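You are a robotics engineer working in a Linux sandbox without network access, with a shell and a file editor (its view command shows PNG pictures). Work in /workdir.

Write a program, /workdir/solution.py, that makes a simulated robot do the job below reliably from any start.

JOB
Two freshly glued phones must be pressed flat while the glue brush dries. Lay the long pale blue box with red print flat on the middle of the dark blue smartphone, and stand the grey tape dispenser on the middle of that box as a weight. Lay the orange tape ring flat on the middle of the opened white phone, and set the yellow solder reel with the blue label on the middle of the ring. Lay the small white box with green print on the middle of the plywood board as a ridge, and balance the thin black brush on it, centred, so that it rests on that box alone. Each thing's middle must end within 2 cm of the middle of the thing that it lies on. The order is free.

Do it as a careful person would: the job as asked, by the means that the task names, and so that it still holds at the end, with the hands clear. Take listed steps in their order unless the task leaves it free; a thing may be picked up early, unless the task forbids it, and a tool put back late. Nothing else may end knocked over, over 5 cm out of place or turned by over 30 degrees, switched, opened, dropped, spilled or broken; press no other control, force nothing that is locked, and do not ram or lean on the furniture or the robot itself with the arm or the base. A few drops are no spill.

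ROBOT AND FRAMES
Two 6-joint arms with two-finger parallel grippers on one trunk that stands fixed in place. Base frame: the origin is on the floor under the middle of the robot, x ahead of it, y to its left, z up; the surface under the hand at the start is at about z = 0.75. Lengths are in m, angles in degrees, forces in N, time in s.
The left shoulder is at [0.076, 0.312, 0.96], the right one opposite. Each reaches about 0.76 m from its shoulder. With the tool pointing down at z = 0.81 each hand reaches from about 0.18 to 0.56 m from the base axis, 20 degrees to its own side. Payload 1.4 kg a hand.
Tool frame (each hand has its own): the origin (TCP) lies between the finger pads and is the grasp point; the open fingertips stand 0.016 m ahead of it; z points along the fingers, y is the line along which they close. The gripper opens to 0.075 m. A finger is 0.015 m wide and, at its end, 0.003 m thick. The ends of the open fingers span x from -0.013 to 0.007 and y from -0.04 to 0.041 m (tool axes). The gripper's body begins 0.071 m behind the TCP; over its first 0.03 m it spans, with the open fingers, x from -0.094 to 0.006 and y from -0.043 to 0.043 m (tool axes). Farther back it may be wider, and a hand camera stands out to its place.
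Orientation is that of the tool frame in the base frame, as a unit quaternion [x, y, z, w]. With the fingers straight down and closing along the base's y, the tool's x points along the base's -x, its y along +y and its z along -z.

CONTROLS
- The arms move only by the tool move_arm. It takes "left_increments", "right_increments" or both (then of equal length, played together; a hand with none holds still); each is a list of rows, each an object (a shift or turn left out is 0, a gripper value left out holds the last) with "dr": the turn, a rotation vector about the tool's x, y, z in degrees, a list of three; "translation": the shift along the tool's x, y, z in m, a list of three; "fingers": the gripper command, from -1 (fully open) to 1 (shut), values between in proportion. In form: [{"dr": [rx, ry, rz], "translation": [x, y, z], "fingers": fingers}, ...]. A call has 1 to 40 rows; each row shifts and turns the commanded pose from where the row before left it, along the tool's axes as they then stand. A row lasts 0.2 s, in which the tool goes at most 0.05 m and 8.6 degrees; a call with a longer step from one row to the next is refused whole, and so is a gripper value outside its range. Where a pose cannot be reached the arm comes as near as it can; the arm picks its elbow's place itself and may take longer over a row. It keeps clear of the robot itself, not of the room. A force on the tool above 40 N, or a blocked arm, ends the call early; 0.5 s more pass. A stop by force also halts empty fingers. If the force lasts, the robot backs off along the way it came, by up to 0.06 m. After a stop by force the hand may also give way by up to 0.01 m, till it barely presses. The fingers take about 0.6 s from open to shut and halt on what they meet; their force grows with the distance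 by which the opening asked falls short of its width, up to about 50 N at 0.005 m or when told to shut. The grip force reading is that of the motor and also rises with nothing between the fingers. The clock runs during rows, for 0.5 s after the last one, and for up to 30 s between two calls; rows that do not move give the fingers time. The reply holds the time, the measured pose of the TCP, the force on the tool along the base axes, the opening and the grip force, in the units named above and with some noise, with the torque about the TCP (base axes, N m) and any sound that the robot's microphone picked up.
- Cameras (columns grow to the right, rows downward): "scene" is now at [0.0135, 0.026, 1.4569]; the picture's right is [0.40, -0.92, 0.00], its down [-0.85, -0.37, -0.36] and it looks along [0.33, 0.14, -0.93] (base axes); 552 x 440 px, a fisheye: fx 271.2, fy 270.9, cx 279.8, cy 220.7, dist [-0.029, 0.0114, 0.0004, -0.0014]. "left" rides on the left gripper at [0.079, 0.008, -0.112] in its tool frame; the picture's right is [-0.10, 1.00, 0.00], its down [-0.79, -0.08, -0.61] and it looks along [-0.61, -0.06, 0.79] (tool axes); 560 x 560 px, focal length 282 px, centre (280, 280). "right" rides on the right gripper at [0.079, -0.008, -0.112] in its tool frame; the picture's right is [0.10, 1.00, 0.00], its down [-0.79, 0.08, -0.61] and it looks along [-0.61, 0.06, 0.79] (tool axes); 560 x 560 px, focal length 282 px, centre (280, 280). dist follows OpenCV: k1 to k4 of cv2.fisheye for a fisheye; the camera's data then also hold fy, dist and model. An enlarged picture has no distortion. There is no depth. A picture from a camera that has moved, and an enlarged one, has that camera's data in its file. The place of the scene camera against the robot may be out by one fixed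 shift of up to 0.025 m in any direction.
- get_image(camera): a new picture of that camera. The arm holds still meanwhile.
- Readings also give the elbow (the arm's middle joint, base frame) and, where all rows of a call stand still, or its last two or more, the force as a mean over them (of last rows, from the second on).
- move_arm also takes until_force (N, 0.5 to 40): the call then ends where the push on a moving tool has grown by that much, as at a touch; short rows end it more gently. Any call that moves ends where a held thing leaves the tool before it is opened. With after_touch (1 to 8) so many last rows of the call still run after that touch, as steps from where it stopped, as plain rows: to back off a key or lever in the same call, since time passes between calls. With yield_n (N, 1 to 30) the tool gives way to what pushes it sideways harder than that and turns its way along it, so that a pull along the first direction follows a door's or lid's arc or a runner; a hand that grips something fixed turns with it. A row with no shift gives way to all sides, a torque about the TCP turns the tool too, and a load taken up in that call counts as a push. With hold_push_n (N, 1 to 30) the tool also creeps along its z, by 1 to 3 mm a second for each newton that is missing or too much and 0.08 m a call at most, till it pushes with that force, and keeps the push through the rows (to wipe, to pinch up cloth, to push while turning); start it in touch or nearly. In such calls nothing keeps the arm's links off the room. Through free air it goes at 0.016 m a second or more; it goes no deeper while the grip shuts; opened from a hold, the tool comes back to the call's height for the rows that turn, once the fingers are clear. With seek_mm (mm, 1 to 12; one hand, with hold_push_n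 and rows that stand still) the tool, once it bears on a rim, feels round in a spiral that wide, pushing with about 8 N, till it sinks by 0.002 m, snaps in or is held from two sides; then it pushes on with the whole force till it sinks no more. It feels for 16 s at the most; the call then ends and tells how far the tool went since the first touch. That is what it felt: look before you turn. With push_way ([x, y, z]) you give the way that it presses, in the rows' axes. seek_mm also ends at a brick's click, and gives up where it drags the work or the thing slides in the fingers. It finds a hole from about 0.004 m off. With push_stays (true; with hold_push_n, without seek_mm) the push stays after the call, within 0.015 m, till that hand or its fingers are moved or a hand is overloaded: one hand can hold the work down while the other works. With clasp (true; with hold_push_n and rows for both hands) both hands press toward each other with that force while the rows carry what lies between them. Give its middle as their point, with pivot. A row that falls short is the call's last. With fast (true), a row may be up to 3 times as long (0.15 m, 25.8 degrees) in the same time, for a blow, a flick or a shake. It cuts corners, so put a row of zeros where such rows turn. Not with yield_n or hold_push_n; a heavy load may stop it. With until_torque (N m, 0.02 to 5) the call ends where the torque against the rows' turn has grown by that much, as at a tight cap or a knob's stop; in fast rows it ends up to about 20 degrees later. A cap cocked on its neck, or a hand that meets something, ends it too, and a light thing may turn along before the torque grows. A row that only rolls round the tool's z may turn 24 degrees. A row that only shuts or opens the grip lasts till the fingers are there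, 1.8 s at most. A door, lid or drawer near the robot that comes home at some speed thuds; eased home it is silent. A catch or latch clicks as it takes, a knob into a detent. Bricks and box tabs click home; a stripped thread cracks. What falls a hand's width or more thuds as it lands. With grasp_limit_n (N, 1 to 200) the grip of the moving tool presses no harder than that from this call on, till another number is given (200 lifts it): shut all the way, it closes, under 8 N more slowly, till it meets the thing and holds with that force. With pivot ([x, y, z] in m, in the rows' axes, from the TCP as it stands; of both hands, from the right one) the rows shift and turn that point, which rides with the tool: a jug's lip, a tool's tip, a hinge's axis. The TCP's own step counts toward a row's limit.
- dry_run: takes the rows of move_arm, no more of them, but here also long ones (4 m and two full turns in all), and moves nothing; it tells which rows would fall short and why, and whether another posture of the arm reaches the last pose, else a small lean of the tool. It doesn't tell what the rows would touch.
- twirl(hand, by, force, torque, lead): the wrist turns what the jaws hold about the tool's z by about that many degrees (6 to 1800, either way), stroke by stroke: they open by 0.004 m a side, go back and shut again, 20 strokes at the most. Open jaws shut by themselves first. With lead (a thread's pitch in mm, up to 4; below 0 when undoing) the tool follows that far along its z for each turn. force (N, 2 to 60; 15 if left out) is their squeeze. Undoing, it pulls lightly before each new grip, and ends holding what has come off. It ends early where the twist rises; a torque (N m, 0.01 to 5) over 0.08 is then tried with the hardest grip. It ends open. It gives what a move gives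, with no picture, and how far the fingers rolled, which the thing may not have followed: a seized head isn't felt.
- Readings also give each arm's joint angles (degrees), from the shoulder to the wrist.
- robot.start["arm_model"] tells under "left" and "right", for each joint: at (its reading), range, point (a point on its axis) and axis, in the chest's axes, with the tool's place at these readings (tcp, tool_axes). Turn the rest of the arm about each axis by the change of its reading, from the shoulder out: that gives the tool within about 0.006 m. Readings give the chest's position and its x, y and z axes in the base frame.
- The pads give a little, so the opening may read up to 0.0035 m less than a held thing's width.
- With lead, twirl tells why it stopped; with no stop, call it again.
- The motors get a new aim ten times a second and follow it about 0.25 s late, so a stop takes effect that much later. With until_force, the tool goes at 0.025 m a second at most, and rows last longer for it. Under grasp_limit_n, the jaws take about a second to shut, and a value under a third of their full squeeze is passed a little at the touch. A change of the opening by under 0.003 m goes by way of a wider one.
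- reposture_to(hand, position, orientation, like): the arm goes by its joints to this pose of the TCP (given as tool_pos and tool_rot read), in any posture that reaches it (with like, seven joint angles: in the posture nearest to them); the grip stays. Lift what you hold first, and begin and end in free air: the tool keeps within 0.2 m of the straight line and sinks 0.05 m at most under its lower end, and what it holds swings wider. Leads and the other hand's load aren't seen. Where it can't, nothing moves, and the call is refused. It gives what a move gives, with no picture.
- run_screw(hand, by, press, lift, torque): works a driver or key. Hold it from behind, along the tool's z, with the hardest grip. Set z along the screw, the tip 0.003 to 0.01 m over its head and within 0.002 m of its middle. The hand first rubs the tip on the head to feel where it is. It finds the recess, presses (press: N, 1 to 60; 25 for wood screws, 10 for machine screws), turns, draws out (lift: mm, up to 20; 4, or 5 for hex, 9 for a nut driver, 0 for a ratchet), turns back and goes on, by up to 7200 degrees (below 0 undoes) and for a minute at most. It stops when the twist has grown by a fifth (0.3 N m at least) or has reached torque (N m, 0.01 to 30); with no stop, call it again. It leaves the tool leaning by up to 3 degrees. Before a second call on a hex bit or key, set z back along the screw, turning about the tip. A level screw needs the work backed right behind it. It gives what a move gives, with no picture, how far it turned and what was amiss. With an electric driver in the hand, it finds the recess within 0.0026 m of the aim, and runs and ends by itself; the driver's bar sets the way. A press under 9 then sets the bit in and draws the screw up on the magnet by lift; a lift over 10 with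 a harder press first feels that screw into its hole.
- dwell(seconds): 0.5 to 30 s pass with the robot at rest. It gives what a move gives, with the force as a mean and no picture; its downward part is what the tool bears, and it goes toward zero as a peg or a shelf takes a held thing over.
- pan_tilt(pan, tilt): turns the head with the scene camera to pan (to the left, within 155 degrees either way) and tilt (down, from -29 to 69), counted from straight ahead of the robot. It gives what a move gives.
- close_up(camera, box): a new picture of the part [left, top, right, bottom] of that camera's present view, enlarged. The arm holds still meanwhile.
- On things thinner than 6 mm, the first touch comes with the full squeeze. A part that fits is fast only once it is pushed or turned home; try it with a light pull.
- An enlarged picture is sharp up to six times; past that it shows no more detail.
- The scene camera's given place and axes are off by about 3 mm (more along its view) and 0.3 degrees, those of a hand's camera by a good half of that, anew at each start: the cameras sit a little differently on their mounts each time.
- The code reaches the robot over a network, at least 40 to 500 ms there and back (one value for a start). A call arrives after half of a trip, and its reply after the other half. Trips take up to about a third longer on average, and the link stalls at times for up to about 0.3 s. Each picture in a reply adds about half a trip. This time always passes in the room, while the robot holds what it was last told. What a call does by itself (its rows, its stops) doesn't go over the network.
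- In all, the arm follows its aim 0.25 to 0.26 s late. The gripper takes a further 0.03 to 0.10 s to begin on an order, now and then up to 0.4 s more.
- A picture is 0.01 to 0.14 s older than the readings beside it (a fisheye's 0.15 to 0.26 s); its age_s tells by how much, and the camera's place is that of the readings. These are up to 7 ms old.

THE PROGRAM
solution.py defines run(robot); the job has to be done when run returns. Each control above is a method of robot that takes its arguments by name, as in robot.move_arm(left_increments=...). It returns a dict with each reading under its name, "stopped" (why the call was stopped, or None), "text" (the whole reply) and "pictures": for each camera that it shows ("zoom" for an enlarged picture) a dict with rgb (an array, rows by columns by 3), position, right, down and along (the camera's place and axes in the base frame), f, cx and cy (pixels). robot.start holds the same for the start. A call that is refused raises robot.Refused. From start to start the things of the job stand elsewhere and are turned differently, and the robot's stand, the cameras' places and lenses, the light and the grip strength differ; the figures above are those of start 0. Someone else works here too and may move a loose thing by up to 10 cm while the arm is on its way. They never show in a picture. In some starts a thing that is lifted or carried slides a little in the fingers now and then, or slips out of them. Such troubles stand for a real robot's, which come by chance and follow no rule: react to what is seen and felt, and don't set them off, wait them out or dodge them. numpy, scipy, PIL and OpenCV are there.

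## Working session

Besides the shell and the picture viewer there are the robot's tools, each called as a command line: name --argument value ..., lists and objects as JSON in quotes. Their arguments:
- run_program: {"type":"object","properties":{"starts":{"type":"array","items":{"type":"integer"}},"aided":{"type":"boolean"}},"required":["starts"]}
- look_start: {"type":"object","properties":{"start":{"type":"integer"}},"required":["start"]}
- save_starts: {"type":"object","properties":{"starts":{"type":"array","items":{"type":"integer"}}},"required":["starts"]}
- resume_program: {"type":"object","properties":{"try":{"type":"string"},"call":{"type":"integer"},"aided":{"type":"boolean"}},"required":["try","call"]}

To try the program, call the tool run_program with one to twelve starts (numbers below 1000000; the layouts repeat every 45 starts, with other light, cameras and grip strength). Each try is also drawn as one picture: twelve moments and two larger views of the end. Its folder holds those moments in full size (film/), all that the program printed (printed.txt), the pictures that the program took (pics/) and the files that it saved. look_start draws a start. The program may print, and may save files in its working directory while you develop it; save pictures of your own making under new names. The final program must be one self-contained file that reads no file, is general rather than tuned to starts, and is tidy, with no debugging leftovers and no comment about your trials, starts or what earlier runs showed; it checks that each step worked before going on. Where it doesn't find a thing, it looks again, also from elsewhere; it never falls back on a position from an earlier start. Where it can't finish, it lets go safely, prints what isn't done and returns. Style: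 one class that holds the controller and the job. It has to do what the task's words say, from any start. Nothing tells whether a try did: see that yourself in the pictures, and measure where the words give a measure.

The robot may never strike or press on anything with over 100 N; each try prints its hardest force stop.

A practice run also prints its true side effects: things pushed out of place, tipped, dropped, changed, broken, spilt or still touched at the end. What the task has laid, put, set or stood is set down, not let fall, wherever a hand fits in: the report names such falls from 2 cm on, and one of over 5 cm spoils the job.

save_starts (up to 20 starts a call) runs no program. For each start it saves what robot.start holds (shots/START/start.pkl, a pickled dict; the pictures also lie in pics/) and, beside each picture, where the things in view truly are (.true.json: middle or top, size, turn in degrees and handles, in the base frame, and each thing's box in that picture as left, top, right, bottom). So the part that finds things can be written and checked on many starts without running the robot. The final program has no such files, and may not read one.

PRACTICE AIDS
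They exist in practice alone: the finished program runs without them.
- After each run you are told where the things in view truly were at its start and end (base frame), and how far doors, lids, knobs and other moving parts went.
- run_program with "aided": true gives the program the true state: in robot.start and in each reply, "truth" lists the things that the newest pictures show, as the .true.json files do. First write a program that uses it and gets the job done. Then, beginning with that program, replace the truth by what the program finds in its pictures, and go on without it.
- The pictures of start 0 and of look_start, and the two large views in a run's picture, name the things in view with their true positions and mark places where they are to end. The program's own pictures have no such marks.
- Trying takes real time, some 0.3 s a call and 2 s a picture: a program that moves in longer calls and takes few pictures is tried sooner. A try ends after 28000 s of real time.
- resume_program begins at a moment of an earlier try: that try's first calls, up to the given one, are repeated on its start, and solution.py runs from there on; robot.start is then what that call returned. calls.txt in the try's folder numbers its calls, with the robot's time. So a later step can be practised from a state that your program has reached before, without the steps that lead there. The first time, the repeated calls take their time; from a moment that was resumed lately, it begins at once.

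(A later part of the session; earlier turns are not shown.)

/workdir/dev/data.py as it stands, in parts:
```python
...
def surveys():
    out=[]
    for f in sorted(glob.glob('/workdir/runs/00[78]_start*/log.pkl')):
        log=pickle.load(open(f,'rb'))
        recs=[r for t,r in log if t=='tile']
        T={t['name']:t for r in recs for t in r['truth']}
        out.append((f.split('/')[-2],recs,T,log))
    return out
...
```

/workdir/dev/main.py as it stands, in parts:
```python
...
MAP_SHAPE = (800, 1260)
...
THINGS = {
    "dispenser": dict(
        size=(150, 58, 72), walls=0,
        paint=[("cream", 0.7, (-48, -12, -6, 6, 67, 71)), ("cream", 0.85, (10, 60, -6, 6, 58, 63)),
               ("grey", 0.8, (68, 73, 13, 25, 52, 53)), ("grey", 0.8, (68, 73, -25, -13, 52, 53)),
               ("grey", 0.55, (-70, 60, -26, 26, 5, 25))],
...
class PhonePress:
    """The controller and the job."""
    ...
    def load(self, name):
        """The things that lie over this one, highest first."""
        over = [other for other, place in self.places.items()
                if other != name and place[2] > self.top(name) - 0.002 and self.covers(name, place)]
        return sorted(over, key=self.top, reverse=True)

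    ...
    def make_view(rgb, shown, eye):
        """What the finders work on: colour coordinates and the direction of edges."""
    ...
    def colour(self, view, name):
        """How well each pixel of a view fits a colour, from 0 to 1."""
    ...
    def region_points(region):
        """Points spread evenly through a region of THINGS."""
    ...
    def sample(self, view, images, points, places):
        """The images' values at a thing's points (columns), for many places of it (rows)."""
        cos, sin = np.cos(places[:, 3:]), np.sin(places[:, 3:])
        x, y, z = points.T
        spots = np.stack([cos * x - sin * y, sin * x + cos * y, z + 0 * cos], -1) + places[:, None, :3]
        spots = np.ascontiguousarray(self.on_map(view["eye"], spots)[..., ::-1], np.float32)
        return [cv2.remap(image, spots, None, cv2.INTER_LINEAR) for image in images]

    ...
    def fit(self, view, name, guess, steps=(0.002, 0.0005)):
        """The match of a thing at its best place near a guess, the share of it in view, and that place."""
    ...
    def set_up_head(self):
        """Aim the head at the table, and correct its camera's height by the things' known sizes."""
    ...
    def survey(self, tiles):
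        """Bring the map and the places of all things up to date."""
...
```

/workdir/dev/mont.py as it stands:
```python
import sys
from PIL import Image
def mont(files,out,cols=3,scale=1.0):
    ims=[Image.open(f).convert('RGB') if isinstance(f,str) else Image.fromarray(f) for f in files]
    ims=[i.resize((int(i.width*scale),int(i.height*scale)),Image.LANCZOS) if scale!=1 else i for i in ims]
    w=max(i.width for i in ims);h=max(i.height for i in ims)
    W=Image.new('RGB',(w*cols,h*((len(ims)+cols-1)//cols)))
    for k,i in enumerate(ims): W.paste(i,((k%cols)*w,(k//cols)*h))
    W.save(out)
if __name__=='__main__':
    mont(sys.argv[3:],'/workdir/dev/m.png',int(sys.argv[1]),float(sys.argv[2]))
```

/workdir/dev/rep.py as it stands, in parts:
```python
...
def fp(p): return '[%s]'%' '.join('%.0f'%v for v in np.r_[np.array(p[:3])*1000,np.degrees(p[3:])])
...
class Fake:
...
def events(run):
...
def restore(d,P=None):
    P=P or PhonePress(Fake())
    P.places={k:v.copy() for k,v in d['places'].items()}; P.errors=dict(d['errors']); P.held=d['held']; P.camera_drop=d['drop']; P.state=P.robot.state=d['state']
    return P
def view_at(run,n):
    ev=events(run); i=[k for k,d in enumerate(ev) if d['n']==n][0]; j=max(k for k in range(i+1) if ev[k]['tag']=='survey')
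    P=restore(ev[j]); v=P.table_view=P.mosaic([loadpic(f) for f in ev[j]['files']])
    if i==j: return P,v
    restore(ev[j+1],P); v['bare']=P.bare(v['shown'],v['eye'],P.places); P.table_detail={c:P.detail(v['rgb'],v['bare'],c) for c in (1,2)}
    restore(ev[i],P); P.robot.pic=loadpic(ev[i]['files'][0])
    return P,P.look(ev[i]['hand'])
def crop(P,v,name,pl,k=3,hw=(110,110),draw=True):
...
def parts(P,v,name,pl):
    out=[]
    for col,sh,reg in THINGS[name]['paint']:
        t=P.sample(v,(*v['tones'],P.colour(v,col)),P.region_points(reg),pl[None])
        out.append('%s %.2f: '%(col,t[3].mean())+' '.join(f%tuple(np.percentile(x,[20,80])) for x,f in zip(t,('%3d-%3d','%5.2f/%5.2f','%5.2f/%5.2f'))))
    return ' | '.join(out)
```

```bash
cd /workdir && for s in 137 138 140 142; do echo == $s; grep "TRANSFER\|TROUBLE\|text:\|miss\|touch\|fingers 7" runs/011_start$s/dbg.txt | cut -c1-170 | grep -v "\[-*0 -*0 -*0 -*0 -*0\]"; done
```

```text
== 137
 11   7.4    miss {} missing []
 11   7.4 TRANSFER ring
 12  28.2     fingers 72 -> 71.9 0.2 [-0 0 1 0 -0]
 21  40.0 TROUBLE RuntimeError('the right hand cannot take the ring from where it is')
 33  50.5    miss {} missing []
 33  50.5 TRANSFER ring
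 33  50.5 TROUBLE RuntimeError('no hand can bring the ring to its place')
 39  50.5    miss {} missing []
 39  50.5 TRANSFER ring
 39  50.5 TROUBLE RuntimeError('no hand can bring the ring to its place')
 45  50.5    miss {} missing []
 45  50.5 TRANSFER ring
 45  50.5 TROUBLE RuntimeError('no hand can bring the ring to its place')
 51  50.5    miss {} missing []
 51  50.5 TRANSFER white box
 78 106.2     touch [0 -0 -5 -0 -0] F [-0.4 -0.3  3.5]
 89 114.3    miss {'white box': 3.1} missing []
 89 114.3 TRANSFER brush
106 153.9     touch [1 -0 -4 -0 0] F [-1.2  1.2  5.4]
118 172.6     touch [1 0 -6 0 0] F [-0.2 -0.9  4.2]
131 183.8    miss {'white box': 0.3, 'brush': 2.9} missing []
131 183.8 TRANSFER blue box
155 223.3     fingers 70 -> 69.9 0.0 [0 0 -3 0 -0]
167 233.3    miss {'white box': 0.7, 'brush': 3.2, 'blue box': 1.9} missing []
167 233.3 TRANSFER dispenser
168 240.1     fingers 75 -> 74.9 0.2 [-0 1 0 -0 0]
203 296.1     touch [0 -1 -4 0 0] F [ 0.5  1.3 -1.1]
204 297.7     fingers 75 -> 74.8 0.0 [11 -7 4 -0 3]
215 307.0    miss {'white box': 0.7, 'brush': 3.2, 'blue box': 3.5, 'dispenser': 11.0} missing []
215 307.0 TRANSFER dispenser
216 316.2     fingers 75 -> 74.8 0.1 [1 -0 1 0 0]
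244 359.1     touch [0 -1 -1 0 0] F [ 9.1 -2.7  0.3]
245 360.5     fingers 75 -> 74.7 0.0 [7 -7 6 -0 2]
247 363.4       text: left hand out of reach, approached as far as the arm can: row 1 (row 1: the arm can't take that pose from this posture; short by 0.011 m and 2.0 deg
248 364.6       text: left hand out of reach, approached as far as the arm can: row 2 (row 2: the arm can't take that pose from this posture; short by 0.006 m and 1.0 deg
257 370.7    miss {'white box': 0.7, 'brush': 3.2, 'blue box': 3.5, 'dispenser': 8.5} missing []
257 370.7 TRANSFER dispenser
258 379.9     fingers 75 -> 74.7 0.2 [-0 1 0 -0 0]
281 417.9     touch [1 -1 -6 0 0] F [-5.3  1.6 -1.5]
282 419.3     fingers 75 -> 74.7 0.1 [9 -9 5 -1 3]
293 428.4    miss {'white box': 0.7, 'brush': 3.2, 'blue box': 6.9, 'dispenser': 11.5} missing []
== 138
 12   9.7    miss {} missing []
 12   9.7 TRANSFER ring
 13  31.1     fingers 72 -> 71.9 0.0 [0 1 0 -0 0]
 31  56.4     touch [-1 1 -9 -0 -0] F [-7.5  1.4  4.2]
 45  76.6     touch [2 -2 -3 -0 1] F [-4.5  2.9  4.2]
 46  78.1     fingers 72 -> 72.6 0.0 [1 1 0 0 0]
 58  88.2    miss {'ring': 3.1} missing []
 58  88.2 TRANSFER reel
 81 124.6     touch [4 2 -5 0 1] F [6.3 2.2 2.7]
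 82 126.0     fingers 72 -> 71.9 0.0 [-1 -1 -3 0 -0]
 93 134.5    miss {'ring': 3.2, 'reel': 3.8} missing []
 93 134.5 TRANSFER white box
119 174.8 TROUBLE RuntimeError("the left hand's picture does not fit the map")
126 185.4     touch [0 -0 -5 0 0] F [-0.2  0.6  3. ]
139 197.3    miss {'ring': 3.2, 'reel': 3.5} missing []
139 197.3 TRANSFER white box
169 243.0     touch [3 -2 -4 -0 1] F [-2.2  1.7  3.3]
181 253.4    miss {'ring': 3.5, 'reel': 3.5, 'white box': 3.0} missing []
181 253.4 TRANSFER brush
189 270.8 TROUBLE RuntimeError('the brush is not where it was')
199 281.2    miss {'ring': 3.2, 'reel': 3.5, 'white box': 3.0} missing []
199 281.2 TRANSFER brush
205 294.7 TROUBLE RuntimeError('the brush is not where it was')
215 305.1    miss {'ring': 3.2, 'reel': 3.5, 'white box': 3.0} missing []
215 305.1 TRANSFER brush
223 320.8 TROUBLE RuntimeError('the brush is not where it was')
233 331.4    miss {'ring': 3.2, 'reel': 3.5, 'white box': 3.0} missing []
233 331.4 TRANSFER brush
242 348.2 TROUBLE RuntimeError('the brush is not where it was')
252 358.9    miss {'ring': 3.2, 'reel': 3.5, 'white box': 3.0} missing []
252 358.9 TRANSFER blue box
282 406.4     touch [1 -0 -4 0 -0] F [-0.9  0.5  2.8]
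283 407.8     fingers 70 -> 70.3 0.0 [-1 -0 -4 -0 0]
296 418.9    miss {'ring': 3.2, 'reel': 3.5, 'white box': 3.0, 'blue box': 6.5} missing []
296 418.9 TRANSFER dispenser
322 460.5     touch [1 -0 -1 0 0] F [ 7.8 -1.7 -1.5]
323 461.9     fingers 75 -> 74.9 0.0 [8 -3 4 -0 1]
324 463.9       text: left hand out of reach, approached as far as the arm can: row 6 (row 6: joint 4 at its end (1 is at the shoulder); short by 0.014 m and 0.0 degrees)
333 470.2    miss {'ring': 3.2, 'reel': 3.5, 'white box': 3.0, 'blue box': 8.1, 'dispenser': 1.6} missing []
== 140
 12   8.4    miss {} missing []
 12   8.4 TRANSFER ring
 24  39.6     touch [2 -1 -4 -0 1] F [-8.4  1.4  3.1]
 44  61.0     touch [3 -2 -4 0 1] F [-5.3  5.7  2.1]
 57  71.2    miss {'ring': 5.0} missing []
 57  71.2 TRANSFER reel
 78  98.3     touch [4 1 -5 0 1] F [-1.9 -1.3  2.1]
 79  99.4     fingers 72 -> 71.5 0.0 [2 1 -0 0 0]
 90 106.1    miss {'ring': 5.6, 'reel': 4.3} missing []
 90 106.1 TRANSFER white box
114 140.0     touch [2 2 -5 -0 1] F [ 0.7 -0.3  3.7]
126 147.8    miss {'ring': 5.6, 'reel': 4.3, 'white box': 7.5} missing []
126 147.8 TRANSFER brush
136 165.6     touch [-0 0 -1 -0 0] F [-1.4  1.   5.4]
148 181.4     touch [0 1 -5 0 0] F [1.2 0.9 3.8]
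160 189.4    miss {'ring': 5.6, 'reel': 4.3, 'white box': 4.4, 'brush': 1.8} missing []
160 189.4 TRANSFER blue box
185 222.6     touch [2 0 -5 0 0] F [ 2.4 -1.5  3. ]
186 223.8     fingers 70 -> 69.8 0.0 [-1 -0 -5 -0 -0]
199 233.1    miss {'ring': 5.6, 'reel': 4.3, 'white box': 4.4, 'brush': 1.8, 'blue box': 5.4} missing []
199 233.1 TRANSFER dispenser
200 237.7     fingers 75 -> 74.5 0.1 [0 1 -0 -0 -0]
230 279.1     touch [2 -1 -6 -0 0] F [ 5.1 -0.9 -2.6]
231 280.2     fingers 75 -> 74.8 0.1 [7 -2 3 0 1]
242 288.2    miss {'ring': 5.6, 'reel': 4.3, 'white box': 4.9, 'brush': 1.8, 'blue box': 7.7, 'dispenser': 3.7} missing []
== 142
 12   8.9    miss {} missing []
 12   8.9 TRANSFER ring
 13  28.9     fingers 72 -> 72.0 0.1 [0 1 0 0 -0]
 24  43.8     touch [2 -1 -3 -0 1] F [-4.2  0.6  3.4]
 39  66.6     touch [0 0 -1 -0 0] F [ 3.1 -2.7  2.8]
 40  67.9     fingers 72 -> 71.5 0.0 [-2 2 -4 0 -1]
 53  78.2    miss {'ring': 3.2} missing []
 53  78.2 TRANSFER reel
 77 115.6     touch [3 1 -3 -0 1] F [2.9 0.8 3.5]
 78 116.9     fingers 72 -> 72.3 0.0 [-0 -1 -3 0 -0]
 89 124.4    miss {'ring': 3.2, 'reel': 3.4} missing []
 89 124.4 TRANSFER white box
112 161.6     touch [2 3 -4 0 1] F [-0.9 -2.8  3.5]
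124 170.6    miss {'ring': 3.2, 'reel': 3.4, 'white box': 11.5} missing []
124 170.6 TRANSFER white box
158 212.5    miss {'ring': 3.2, 'reel': 3.4, 'white box': 5.4} missing []
158 212.5 TRANSFER brush
162 223.4 TROUBLE RuntimeError('the brush is not where it was')
172 233.1    miss {'ring': 3.2, 'reel': 3.4, 'white box': 5.4} missing []
172 233.1 TRANSFER brush
176 242.6 TROUBLE RuntimeError('the brush is not where it was')
186 252.3    miss {'ring': 3.2, 'reel': 3.4, 'white box': 5.4} missing []
186 252.3 TRANSFER brush
190 261.9 TROUBLE RuntimeError('the brush is not where it was')
193 268.8       text: right hand out of reach, approached as far as the arm can: row 1 (row 1: joint 4 at its end (1 is at the shoulder); short by 0.012 m and 1.0 degrees
202 273.6    miss {'ring': 3.2, 'reel': 3.4, 'white box': 5.4} missing []
202 273.6 TRANSFER brush
206 284.7 TROUBLE RuntimeError('the right hand cannot take the brush from where it is')
216 295.9    miss {'ring': 3.2, 'reel': 3.4, 'white box': 5.4} missing []
216 295.9 TRANSFER blue box
239 334.4     touch [2 -2 -4 0 0] F [ 3.7 -0.5  3.3]
240 335.7     fingers 70 -> 70.1 0.0 [-0 0 -3 0 0]
253 346.0    miss {'ring': 3.2, 'reel': 3.4, 'white box': 5.4, 'blue box': 6.1} missing []
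253 346.0 TRANSFER dispenser
254 352.2     fingers 75 -> 75.0 0.1 [0 0 1 0 -0]
286 392.7     touch [2 -1 -1 0 0] F [ 6.2 -1.2 -2.2]
287 394.0     fingers 75 -> 75.1 0.1 [4 -3 1 -0 1]
289 396.8       text: left hand out of reach, approached as far as the arm can: row 1 (row 1: the arm can't take that pose from this posture; short by 0.01 m and 2.0 degr
290 397.9       text: left hand out of reach, approached as far as the arm can: row 2 (row 2: the arm can't take that pose from this posture; short by 0.01 m and 2.0 degr
299 403.5    miss {'ring': 3.2, 'reel': 3.4, 'white box': 5.9, 'blue box': 7.8, 'dispenser': 2.0} missing []
```

```bash
cd /workdir && cat dev/tab2.py | head -30; python3 dev/tab2.py | cut -c1-220
```

```text
import json,pickle,glob,os
import numpy as np
S=sorted(int(os.path.basename(p)) for p in glob.glob('shots/*'))
N=['blue cable box','blue smartphone','tape dispenser','heat tape roll','solder reel','opened white phone','small white cable box','plywood work board','black board brush']
print(N)
for s in S:
    d=pickle.load(open(f'shots/{s}/start.pkl','rb'))
    T={}
    for c in ['scene','left','right']:
        for t in json.load(open(f'shots/{s}/pics/000_{c}.true.json'))['things']:
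            T[t['name']]=t
    print('%2d'%s,' | '.join(('%3d %4d %4d'%(T[n]['centre'][0]*1000,T[n]['centre'][1]*1000,T[n]['yaw'])+('*' if T[n]['tilt'] not in (0,90) else '')) if n in T else '     -       ' for n in N), d['head pan, tilt'][0])
['blue cable box', 'blue smartphone', 'tape dispenser', 'heat tape roll', 'solder reel', 'opened white phone', 'small white cable box', 'plywood work board', 'black board brush']
 0 483  219   90 | 560  117  180 | 426  404 -180 | 765   92  174 |      -        | 580 -100   90 | 497 -130   90 | 393    1   93 | 437 -365  180 23.6
 1 436  276   90 | 560  117  180 | 399  404 -180 | 649  -92  -88 | 630 -231   90 | 580 -100   90 | 440  -97   90 | 358   34   -4 | 478 -290  180 34.4
 2 341  103   90 | 560   67  180 | 400  314 -180 | 663  -25  145 | 630 -281   90 | 580 -150   90 | 339 -362   90 | 323 -117 -102 | 437 -293  180 17.7
 3 414  269   90 | 560  168 -180 | 453  371 -180 | 649   35  -77 | 630 -181   90 | 580  -50   90 | 367 -154   90 | 371  -11   -5 | 400 -265 -180 3.6
 4 420  248   90 | 510  168 -180 | 374  380 -180 | 615  140 -126 | 580 -181   90 | 530  -50   90 | 453 -186   90 | 311   53  -12 | 376 -298 -180 -17.2
 5 365  283   90 | 560  117  180 | 418  408 -180 | 658  115  114 | 630 -231   90 | 580 -100   90 | 337 -241   90 | 399   14 -115 | 424 -351  180 11.1
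 6 403  230   90 | 510   67  180 | 405  348 -180 | 730   34    0 | 580 -281   90 | 530 -150   90 | 275 -233   90 | 385  -89   84 | 442 -368  180 -13.8
 7 344  158   90 | 560  117  180 | 472  245 -180 | 673   97   94 | 630 -231   90 | 580 -100   90 | 480 -179   90 | 327  -70  -88 | 521 -319  180 26.1
 8 445  163   90 | 610   67  180 | 568  360 -180* | 715   72  156 | 680 -281   90 | 630 -150   90 | 457 -269   90 | 408  -64  -83 | 542 -400  180 12.7
 9 389  235   90 | 560  117  180 | 539  253 -180 | 667   83  123 | 630 -231   90 | 580 -100   90 | 355 -128   90 | 450    0   90 | 368 -237  180 0.6
10 337  275   90 | 560  117  180 | 471  311 -180 | 652   82   15 | 630 -231   90 | 580 -100   90 | 328 -250   90 | 427   20   98 | 496 -205  180 -3.3
11 425  273   90 | 510  167  180 | 405  452 -180 | 616   83  -38 | 580 -181   90 | 530  -50   90 | 372 -142   90 | 315   94  172 | 389 -255  180 -0.1
12 411  391   90 | 560  167  180 | 571  361  180* | 658   96 -147 | 630 -181   90 | 580  -50   90 | 412 -159   90 | 450   50   90 | 412 -289  180 21.5
13 276  129   90 | 510   67  180 | 416  292  180* | 610  -23  -47 | 580 -281   90 | 530 -150   90 | 447 -275   90 | 316  -68  -28 | 482 -387  180 6.6
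14 432  174   90 | 510  117  180 | 354  321 -180 | 617   59  -14 | 580 -231   90 | 530 -100   90 | 402 -109   90 | 284  -88   95 | 475 -317  180 7.9
15 345  257   90 | 510  167  180 | 465  298 -180 | 607  146  -75 | 580 -181   90 | 530  -50   90 | 298 -120   90 | 400   50   90 | 295 -208  180 -24.5
16 266  284   90 | 510  168 -180 | 473  444  180* | 731  112   76 | 580 -181   90 | 530  -50   90 | 272 -172   90 | 300   54  130 | 327 -288 -180 -4.2
17 318  295   90 | 560  167  180 | 457  436 -180 | 669  155  126 | 630 -181   90 | 580  -50   90 | 367 -246   90 | 388  -11  166 | 507 -252  180 11.9
18 480  162   90 | 560   67  180 | 459  304 -180 | 644   13   70 |      -        | 580 -150   90 | 461 -246   90 | 450  -50   90 | 328 -408 -180 20.4
19 409  143   90 | 510  117  180 | 369  378 -180 | 616  126   73 | 580 -231   90 | 530 -100   90 | 398 -121   90 | 287   -9  -86 | 285 -268  180 13.4
20 286  214   90 | 510   67  180 | 457  285 -180 | 621   69   33 | 580 -281   90 | 530 -150   90 | 298 -202   90 | 400  -50   90 | 408 -341  180 -7.0
21 456  278   90 | 560  117  180 | 452  392 -180 | 674  116  -94 | 630 -231   90 | 580 -100   90 | 408 -195   90 | 383  -63    1 | 476 -349  180 13.9
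22 301  273   90 | 560  168 -180 | 432  460 -180 | 668   93  -95 | 630 -181   90 | 580  -50   90 | 486 -185   90 | 349   52 -128 | 426 -289 -180 7.4
23 349  158   90 | 510   67  180 | 509  218 -180 | 599   23  156 | 580 -281   90 | 530 -150   90 | 281 -281   90 | 400  -50   90 | 378 -409  180 -35.4
24 429  218   90 | 610  117  180 | 459  340 -180 | 702   80 -152 | 680 -231   90 | 630 -100   90 | 399 -282   90 | 398  -28   84 | 503 -304  180 -11.7
25 480  204   90 | 610   67  180 | 505  325 -180 | 705   73  -12 | 680 -281   90 | 630 -150   90 | 382 -269   90 | 500  -50   90 | 460 -343  180 -1.4
26 471  265   90 | 560  168 -180 | 481  370 -180 | 647  146  173 | 630 -181   90 | 580  -50   90 | 465 -121   90 | 363   67 -153 | 532 -274 -180 23.7
27 355  225   90 | 510  117  180 | 500  272 -180 | 598  136  175 | 580 -231   90 | 530 -100   90 | 460 -261   90 | 400    0   90 | 338 -338  180 3.0
28 329  148   90 | 510   67  180 | 478  352 -180* | 604  -19 -107 | 580 -281   90 | 530 -150   90 | 355 -289   90 | 321  -80 -142 | 435 -376  180 -2.4
29 325  221   90 | 560  117  180 | 447  410 -180 | 653   74   95 | 630 -231   90 | 580 -100   90 | 353 -119   90 | 450    0   90 | 356 -318  180 1.6
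30 369  361   90 | 560  167  180 | 447  451  180 | 676  182 -175 | 630 -181   90 | 580  -50   90 | 341  -88   90 | 450   50   90 | 487 -221  180 25.9
31 345  256   90 | 510  167  180 | 513  299 -180 | 606   74 -116 | 580 -181   90 | 530  -50   90 | 313 -176   90 | 400   50   90 | 367 -254  180 -3.0
32 298  188   90 | 510   68 -180 | 448  290 -180 | 703   58  107 | 580 -281   90 | 530 -150   90 | 408 -218   90 | 317  -38  -10 | 313 -365 -180 -32.2
33 418  255   90 | 560  168 -180 | 457  464 -180 | 656  140   80 | 630 -181   90 | 580  -50   90 | 479 -119   90 | 323   38  -91 | 495 -248 -180 -11.4
34 327  257   90 | 510   68 -180 | 451  281 -180 | 703   13  -84 | 580 -281   90 | 530 -150   90 | 336 -248   90 | 356    5  -72 | 450 -407 -180 23.3
35 330  261   90 | 510  167  180 | 483  368  180 | 735  113  -21 | 580 -181   90 | 530  -50   90 | 348 -185   90 | 312    8  -18 | 365 -315  180 26.2
36 436  234   90 | 560   67  180 | 562  229 -180 | 663   34 -163 | 630 -281   90 | 580 -150   90 | 394 -297   90 | 332  -11   86 | 489 -402  180 -9.8
37 372  250   90 | 560  117  180 | 406  363 -180 | 666   80 -106 | 630 -231   90 | 580 -100   90 | 313 -214   90 | 450    0   90 | 338 -296  180 25.2
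38 450  262   90 | 610   67  180 | 562  296 -179* | 700   84  170 | 680 -281   90 | 630 -150   90 | 461 -295   90 | 500  -50   90 | 429 -412  180 8.3
39 402  286   90 | 610  117  180 | 582  332  180* | 716   49   82 | 680 -231   90 | 630 -100   90 | 560 -227   90 | 430   31  -91 | 478 -304  180 -14.9
40 401   76   90 | 610   67  180 | 531  296  180* | 700 -101  176 | 680 -281   90 | 630 -150   90 | 488 -248   90 | 500  -50   90 | 474 -349  180 22.8
41 380  227   90 | 610  168 -180 | 557  327 -180 | 697  -22   -7 | 680 -181   90 | 630  -50   90 | 487 -199   90 | 500   50   90 | 456 -277 -180 13.2
42 275  235   90 | 510  167  180 | 453  385 -180 | 615  144   69 | 580 -181   90 | 530  -50   90 | 429 -174   90 | 400   50   90 | 479 -300  180 15.8
43 328  158   90 | 510   67  180 | 381  313 -180 | 613   -7 -160 | 580 -281   90 | 530 -150   90 | 391 -268   90 | 364  -70   86 | 345 -360  180 -8.6
44 355  220   90 | 510  117  180 | 408  376  180 | 730   52   93 | 580 -231   90 | 530 -100   90 | 289 -236   90 | 352   -9 -102 | 335 -336  180 18.6
45 483  219   90 | 560  117  180 | 426  404 -180 | 765   92  174 | 630 -231   90 | 580 -100   90 | 497 -130   90 | 393    1   93 | 437 -365  180 -6.5
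46 436  276   90 | 560  117  180 | 399  404 -180 | 649  -92  -88 | 630 -231   90 | 580 -100   90 | 440  -97   90 | 358   34   -4 | 478 -290  180 14.3
47 341  103   90 | 560   68 -180 | 400  314 -180 | 663  -25  145 | 630 -281   90 | 580 -150   90 | 339 -362   90 | 323 -117 -102 | 437 -293 -180 2.0
48 414  269   90 | 560  167  180 | 453  371 -180 | 649   35  -77 | 630 -181   90 | 580  -50   90 | 367 -154   90 | 371  -11   -6 | 400 -265  180 12.4
49 420  248   90 | 510  167  180 | 374  380 -180 | 615  140 -126 | 580 -181   90 | 530  -50   90 | 453 -186   90 | 311   53  -13 | 376 -298  180 -21.2
```

```bash
cd /workdir && cat > /tmp/a.py <<'E'
import sys; sys.path.insert(0,'/workdir/dev')
from rep import *
ims=[]
P,v=view_at('011_start142',12)
for pl in (np.array([0.521,-0.319,0.75,0]),):
    sc,seen,pl=P.fit(v,'brush',pl,(0.004,0.002,0.0005)); print(fp(pl),sc,parts(P,v,'brush',pl)); ims.append(crop(P,v,'brush',pl,2,(100,100),False))
print({k:fp(p) for k,p in restore(events('011_start142')[1]).places.items()})
P,v=view_at('011_start137',11); P2=restore(events('011_start137')[1]); ims.append(crop(P,v,'ring',P2.places['ring'],2,(100,100),False))
for run,n in (('011_start144',292),('011_start142',158),('011_start138',181),('011_start136',152)):
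    P,v=view_at(run,n); pl=P.places['reel']; ims.append(crop(P,v,'reel',pl,5,(40,40),2))
    print(run,fp(pl),[ '%.2f'%P.sample(v,[P.colour(v,'white')],P.region_points(THINGS['reel']['paint'][2][2]),np.r_[pl[:3],np.radians(a)][None])[0].mean() for a in range(0,360,30)])
P,v=view_at('011_start136',196); pl=P.places['dispenser']; ims.append(crop(P,v,'dispenser',pl,1,(200,200),2))
P,v=view_at('011_start136',190); pl=P.places['dispenser']; ims.append(crop(P,v,'dispenser',pl,2,(100,100),2))
mont(ims,'/workdir/dev/m.png',4)
E
python3 /tmp/a.py; head -20 runs/011_start137/dbg.txt | cut -c1-200
```

```text
[518 -312 750 0] 1.4600693836250214 black 1.00:  48- 49 -0.01/-0.00 -0.01/-0.00 | black 0.89:  47- 48 -0.01/ 0.00 -0.01/-0.00 | pale 0.56:  43-166  0.03/ 0.10  0.01/ 0.07 | black 0.25:  46-155  0.02/ 0.04  0.01/ 0.06 | not black 1.00:  43-121  0.05/ 0.33 -0.08/ 0.07 | not black 1.00:  35-109  0.06/ 0.36 -0.08/ 0.07
{'dispenser': '[460 249 750 0]', 'reel': '[605 -224 750 30]', 'blue box': '[334 164 750 90]', 'white box': '[470 -172 750 90]', 'smartphone': '[548 123 750 270]', 'white phone': '[569 -96 750 90]', 'board': '[317 -64 750 272]', 'ring': '[661 103 750 180]', 'brush': '[537 -99 757 270]'}
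011_start144 [594 -115 769 66] ['0.75', '0.51', '0.30', '0.19', '0.02', '0.04', '0.10', '0.06', '0.04', '0.09', '0.26', '0.43']
011_start142 [567 -96 769 33] ['0.79', '0.42', '0.35', '0.11', '0.01', '0.01', '0.01', '0.00', '0.00', '0.07', '0.31', '0.48']
011_start138 [578 -51 769 318] ['0.82', '0.48', '0.35', '0.14', '0.03', '0.09', '0.13', '0.07', '0.04', '0.09', '0.27', '0.45']
011_start136 [577 -106 769 35] ['0.81', '0.61', '0.35', '0.22', '0.01', '0.02', '0.08', '0.05', '0.03', '0.07', '0.26', '0.50']
  2   3.9     go left [220 480 1000 29 0] off [-5 1 -1 -0 -0] calls 2 slack 0.5 F [-2.5 -3.9 -2.4]
  3   5.8     go right [240 -360 1000 -11 0] off [-3 1 -2 -0 0] calls 1 slack 0.5 F [-1.4  0.  -2.8]
 11   7.4 SURVEY drop 8 real 60 dispenser [409 309 750 0]; reel [622 -286 750 27]; blue box [350 99 750 91]; white box [346 -365 750 89]; smartphone [568 62 750 90]; white phone [588 -155 750 89]; boa
 11   7.4    miss {} missing []
 11   7.4 TRANSFER ring
 11   7.4   plan ring white phone 1.23 right [663 -34 767 27 45]
 12  28.2     fingers 72 -> 71.9 0.2 [-0 0 1 0 -0]
 15  34.2     go right [654 -38 857 27 45] off [0 -1 3 -0 -0] calls 3 slack 0.6 F [-7.6 -3.5  0.4]
 16  34.2   look right [87, 175, 163] (array([ 4. , -2.1, -0.9]), array([ 6.8, -5.3, 12. ]))
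 16  34.2    track ring True score 1.85 seen 0.77 fit [-0 -1 0 3] moved [-0 -1 0 3] 
 16  34.2   plan ring white phone 2.70 right [663 -34 767 20 45]
 20  40.0     go right [663 -34 796 20 45] off [-4 -2 -6 -0 -1] calls 4 slack 0.1 F [ 3.6  1.1 -0.7]
 21  40.0   look right [25, 43, 51] (array([ 4.1, -1.5, -0.8]), array([ 2. , -8.2,  5.4]))
 21  40.0    track ring True score 1.47 seen 1.00 fit [0 1 0 0] moved [0 1 0 0] 
 21  40.0   plan ring white phone inf right [682 -30 765 0 -30]
 21  40.0 TROUBLE RuntimeError('the right hand cannot take the ring from where it is')
 22  42.0     fingers 72 -> 71.9 0.1 [-0 0 -0 -0 0]
 24  44.4     go right [653 -38 815 20 44] off [3 1 9 -0 1] calls 2 slack 0.0 F [-6.6 -3.5 -1.2]
 27  50.5     go right [240 -360 1000 -11 0] off [-2 -2 -0 0 -1] calls 3 slack 0.5 F [ 4.3 -1.   0.2]
 33  50.5 SURVEY drop 8 real 94 dispenser [409 309 750 0]; reel [622 -286 750 27]; blue box [349 99 750 91]; white box [346 -365 750 89]; smartphone [568 63 750 90]; white phone [588 -155 750 89]; boa
```

View /workdir/dev/m.png

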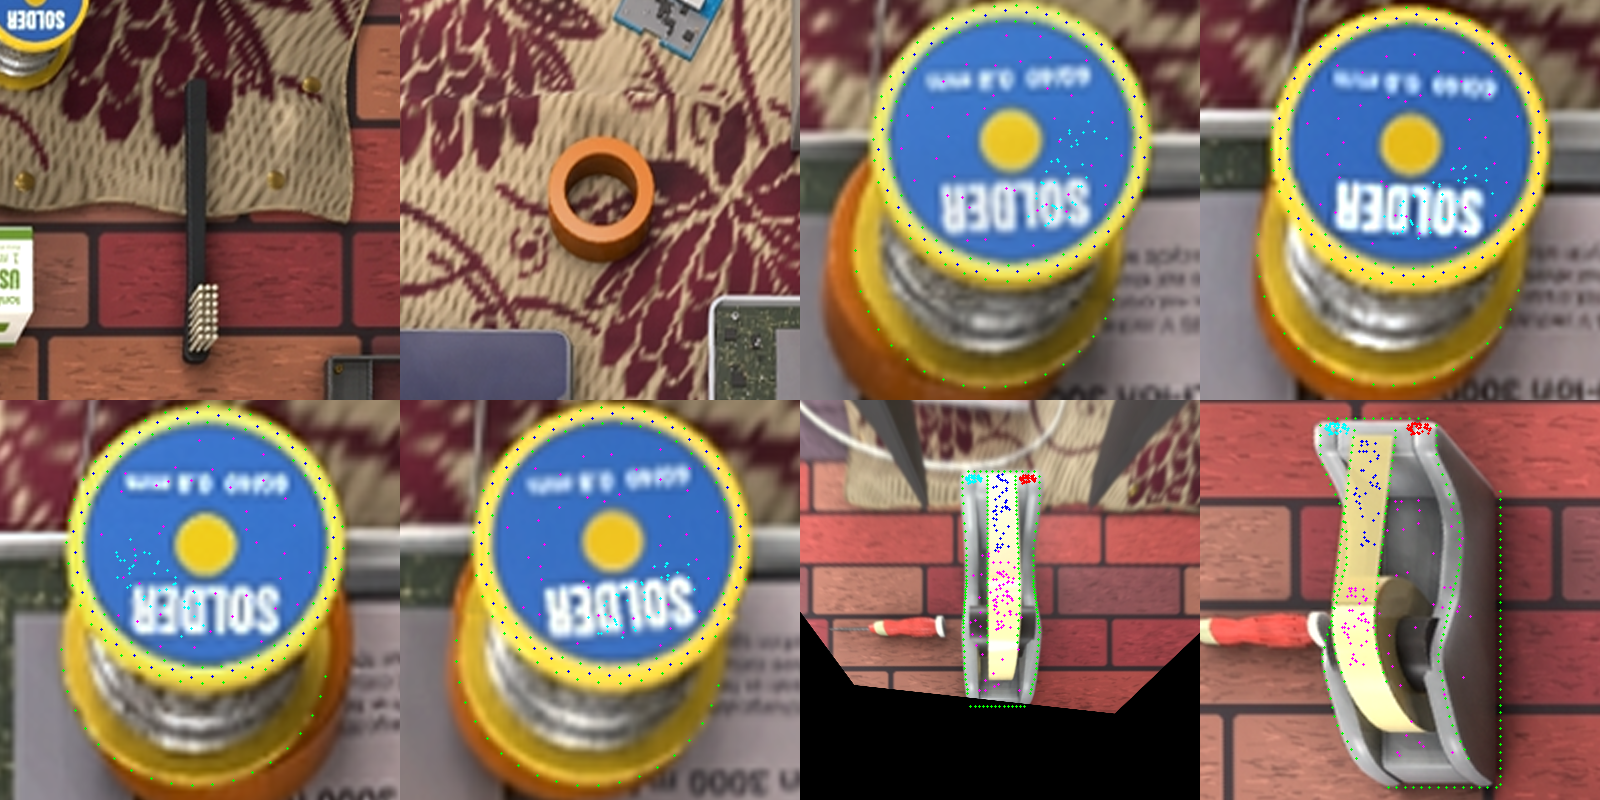

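```bash
cd /workdir && cat > dev/mkviews.py <<'E'
# cache head views (rgb, shown, eye, places) of the recorded tries
from rep import *
os.makedirs('/workdir/cache',exist_ok=True)
def save(tag,P,v): pickle.dump(dict(rgb=v['rgb'].astype(np.float16),shown=np.packbits(v['shown']),eye=v['eye'],places=P.places),open('/workdir/cache/%s.pkl'%tag,'wb'))
if 'old' in sys.argv:
    from data import surveys
    class F2:
        def __init__(s,log):
            s.log=log; s.start=[r for t,r in log if 'left_tool_pos' in r][0]; tl=[r for t,r in log if t=='tile']; s.tiles=[tl[i] for i in (1,4,0,3,2,5)]; s.i=-1
        def pan_tilt(s,**k): return s.start
        def get_image(s,camera): return [r for t,r in s.log if t=='scene'][0]
        def close_up(s,**k): s.i+=1; return s.tiles[s.i%6]
    for nm,recs,T,log in surveys():
        P=PhonePress(F2(log)); P.survey(P.set_up_head()); save(nm+'_000',P,P.table_view)
for run in [a for a in sys.argv[1:] if a!='old']:
  for r in sorted(glob.glob('/workdir/runs/'+run)):
    r=os.path.basename(r); ev=events(r); S=[i for i,d in enumerate(ev) if d['tag']=='survey']
    for i in (S[0],S[-1]):
        P,v=view_at(r,ev[i]['n']); P.places={k:p for k,p in ev[min(i+1,len(ev)-1)]['places'].items()}; save('%s_%03d'%(r,ev[i]['n']),P,v)
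E
cat >> dev/rep.py <<'E'
def cached(pat='*'):
    for f in sorted(glob.glob('/workdir/cache/%s.pkl'%pat)):
        d=pickle.load(open(f,'rb')); P=PhonePress(Fake()); P.places=d['places']
        yield os.path.basename(f)[:-4],P,P.make_view(d['rgb'].astype(np.float32),np.unpackbits(d['shown']).reshape(MAP_SHAPE)>0,d['eye'])
E
(python3 dev/mkviews.py old &) ; python3 dev/mkviews.py '01[01]_*'; sleep 200; ls cache | wc -l
```

```text
27
```

```bash
cd /workdir && for s in 136 137 138 140 142 144; do grep "  look" runs/011_start$s/dbg.txt | awk -v s=$s '{n=$7; gsub(/\]/,"",n); if (n+0<45) print s,$0}' | cut -c1-120; done; grep -n "^11[3-9]" runs/011_start138/dbg.txt | cut -c1-150; python3 - <<'E'
import sys; sys.path.insert(0,'/workdir/dev')
from rep import *
f=[]
for run,ns in (('011_start138',(119,116,113)),('011_start144',(109,148))):
    ev=events(run); f+=[d['files'][0] for d in ev if d['n'] in ns and d['tag']=='look']
print(f); mont(f,'/workdir/dev/m.png',4,0.7)
E
```

```text
136  99 118.3   look left [9, 28, 37] (array([-1. , -3.7,  0.7]), array([ -6.3, -16.9,   5.5]))
138  21  42.2   look left [7, 31, 32] (array([ 2.1, -2.2,  0.4]), array([ -7.9, -12.5,  -0.1]))
138  40  69.2   look left [2, 20, 22] (array([ 2.1, -1.7,  0.7]), array([ -7. , -11. ,   0.3]))
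138 119 174.8   look left [14, 1, 0] None
142  34  57.8   look left [3, 21, 27] (array([ 4.8,  0.9, -4.5]), array([-9.9, 17.6, -9. ]))
144  31  60.8   look left [7, 26, 22] (array([-1.4, -2.5, -1.6]), array([ 8.4, -6.7,  5.4]))
144 418 656.3   look left [27, 38, 38] (array([-0.8, -3.2, -1.3]), array([10.2, -6.1,  3.2]))
83:113 167.4     fingers 0 -> 39.1 16.6 [-0 1 1 -0 -0]
84:115 170.1     go left [362 -153 793 -90 25] off [-0 0 2 0 0] calls 2 slack 1.6 F [-0.5  0.5 -2. ]
85:116 171.6     go left [361 -153 799 -90 25] off [1 -0 0 0 -0] calls 1 slack 1.6 F [ 1.4 -2.3 -2.1]
86:118 174.8     go left [364 -10 802 -66 25] off [-0 -0 2 -0 0] calls 2 slack 5.5 F [ 2.7 -2.9 -1.9]
87:119 174.8   look left [14, 1, 0] None
88:119 174.8 TROUBLE RuntimeError("the left hand's picture does not fit the map")
['/workdir/runs/011_start138/pics/142_left.png', '/workdir/runs/011_start144/pics/132_left.png', '/workdir/runs/011_start144/pics/176_left.png']
```

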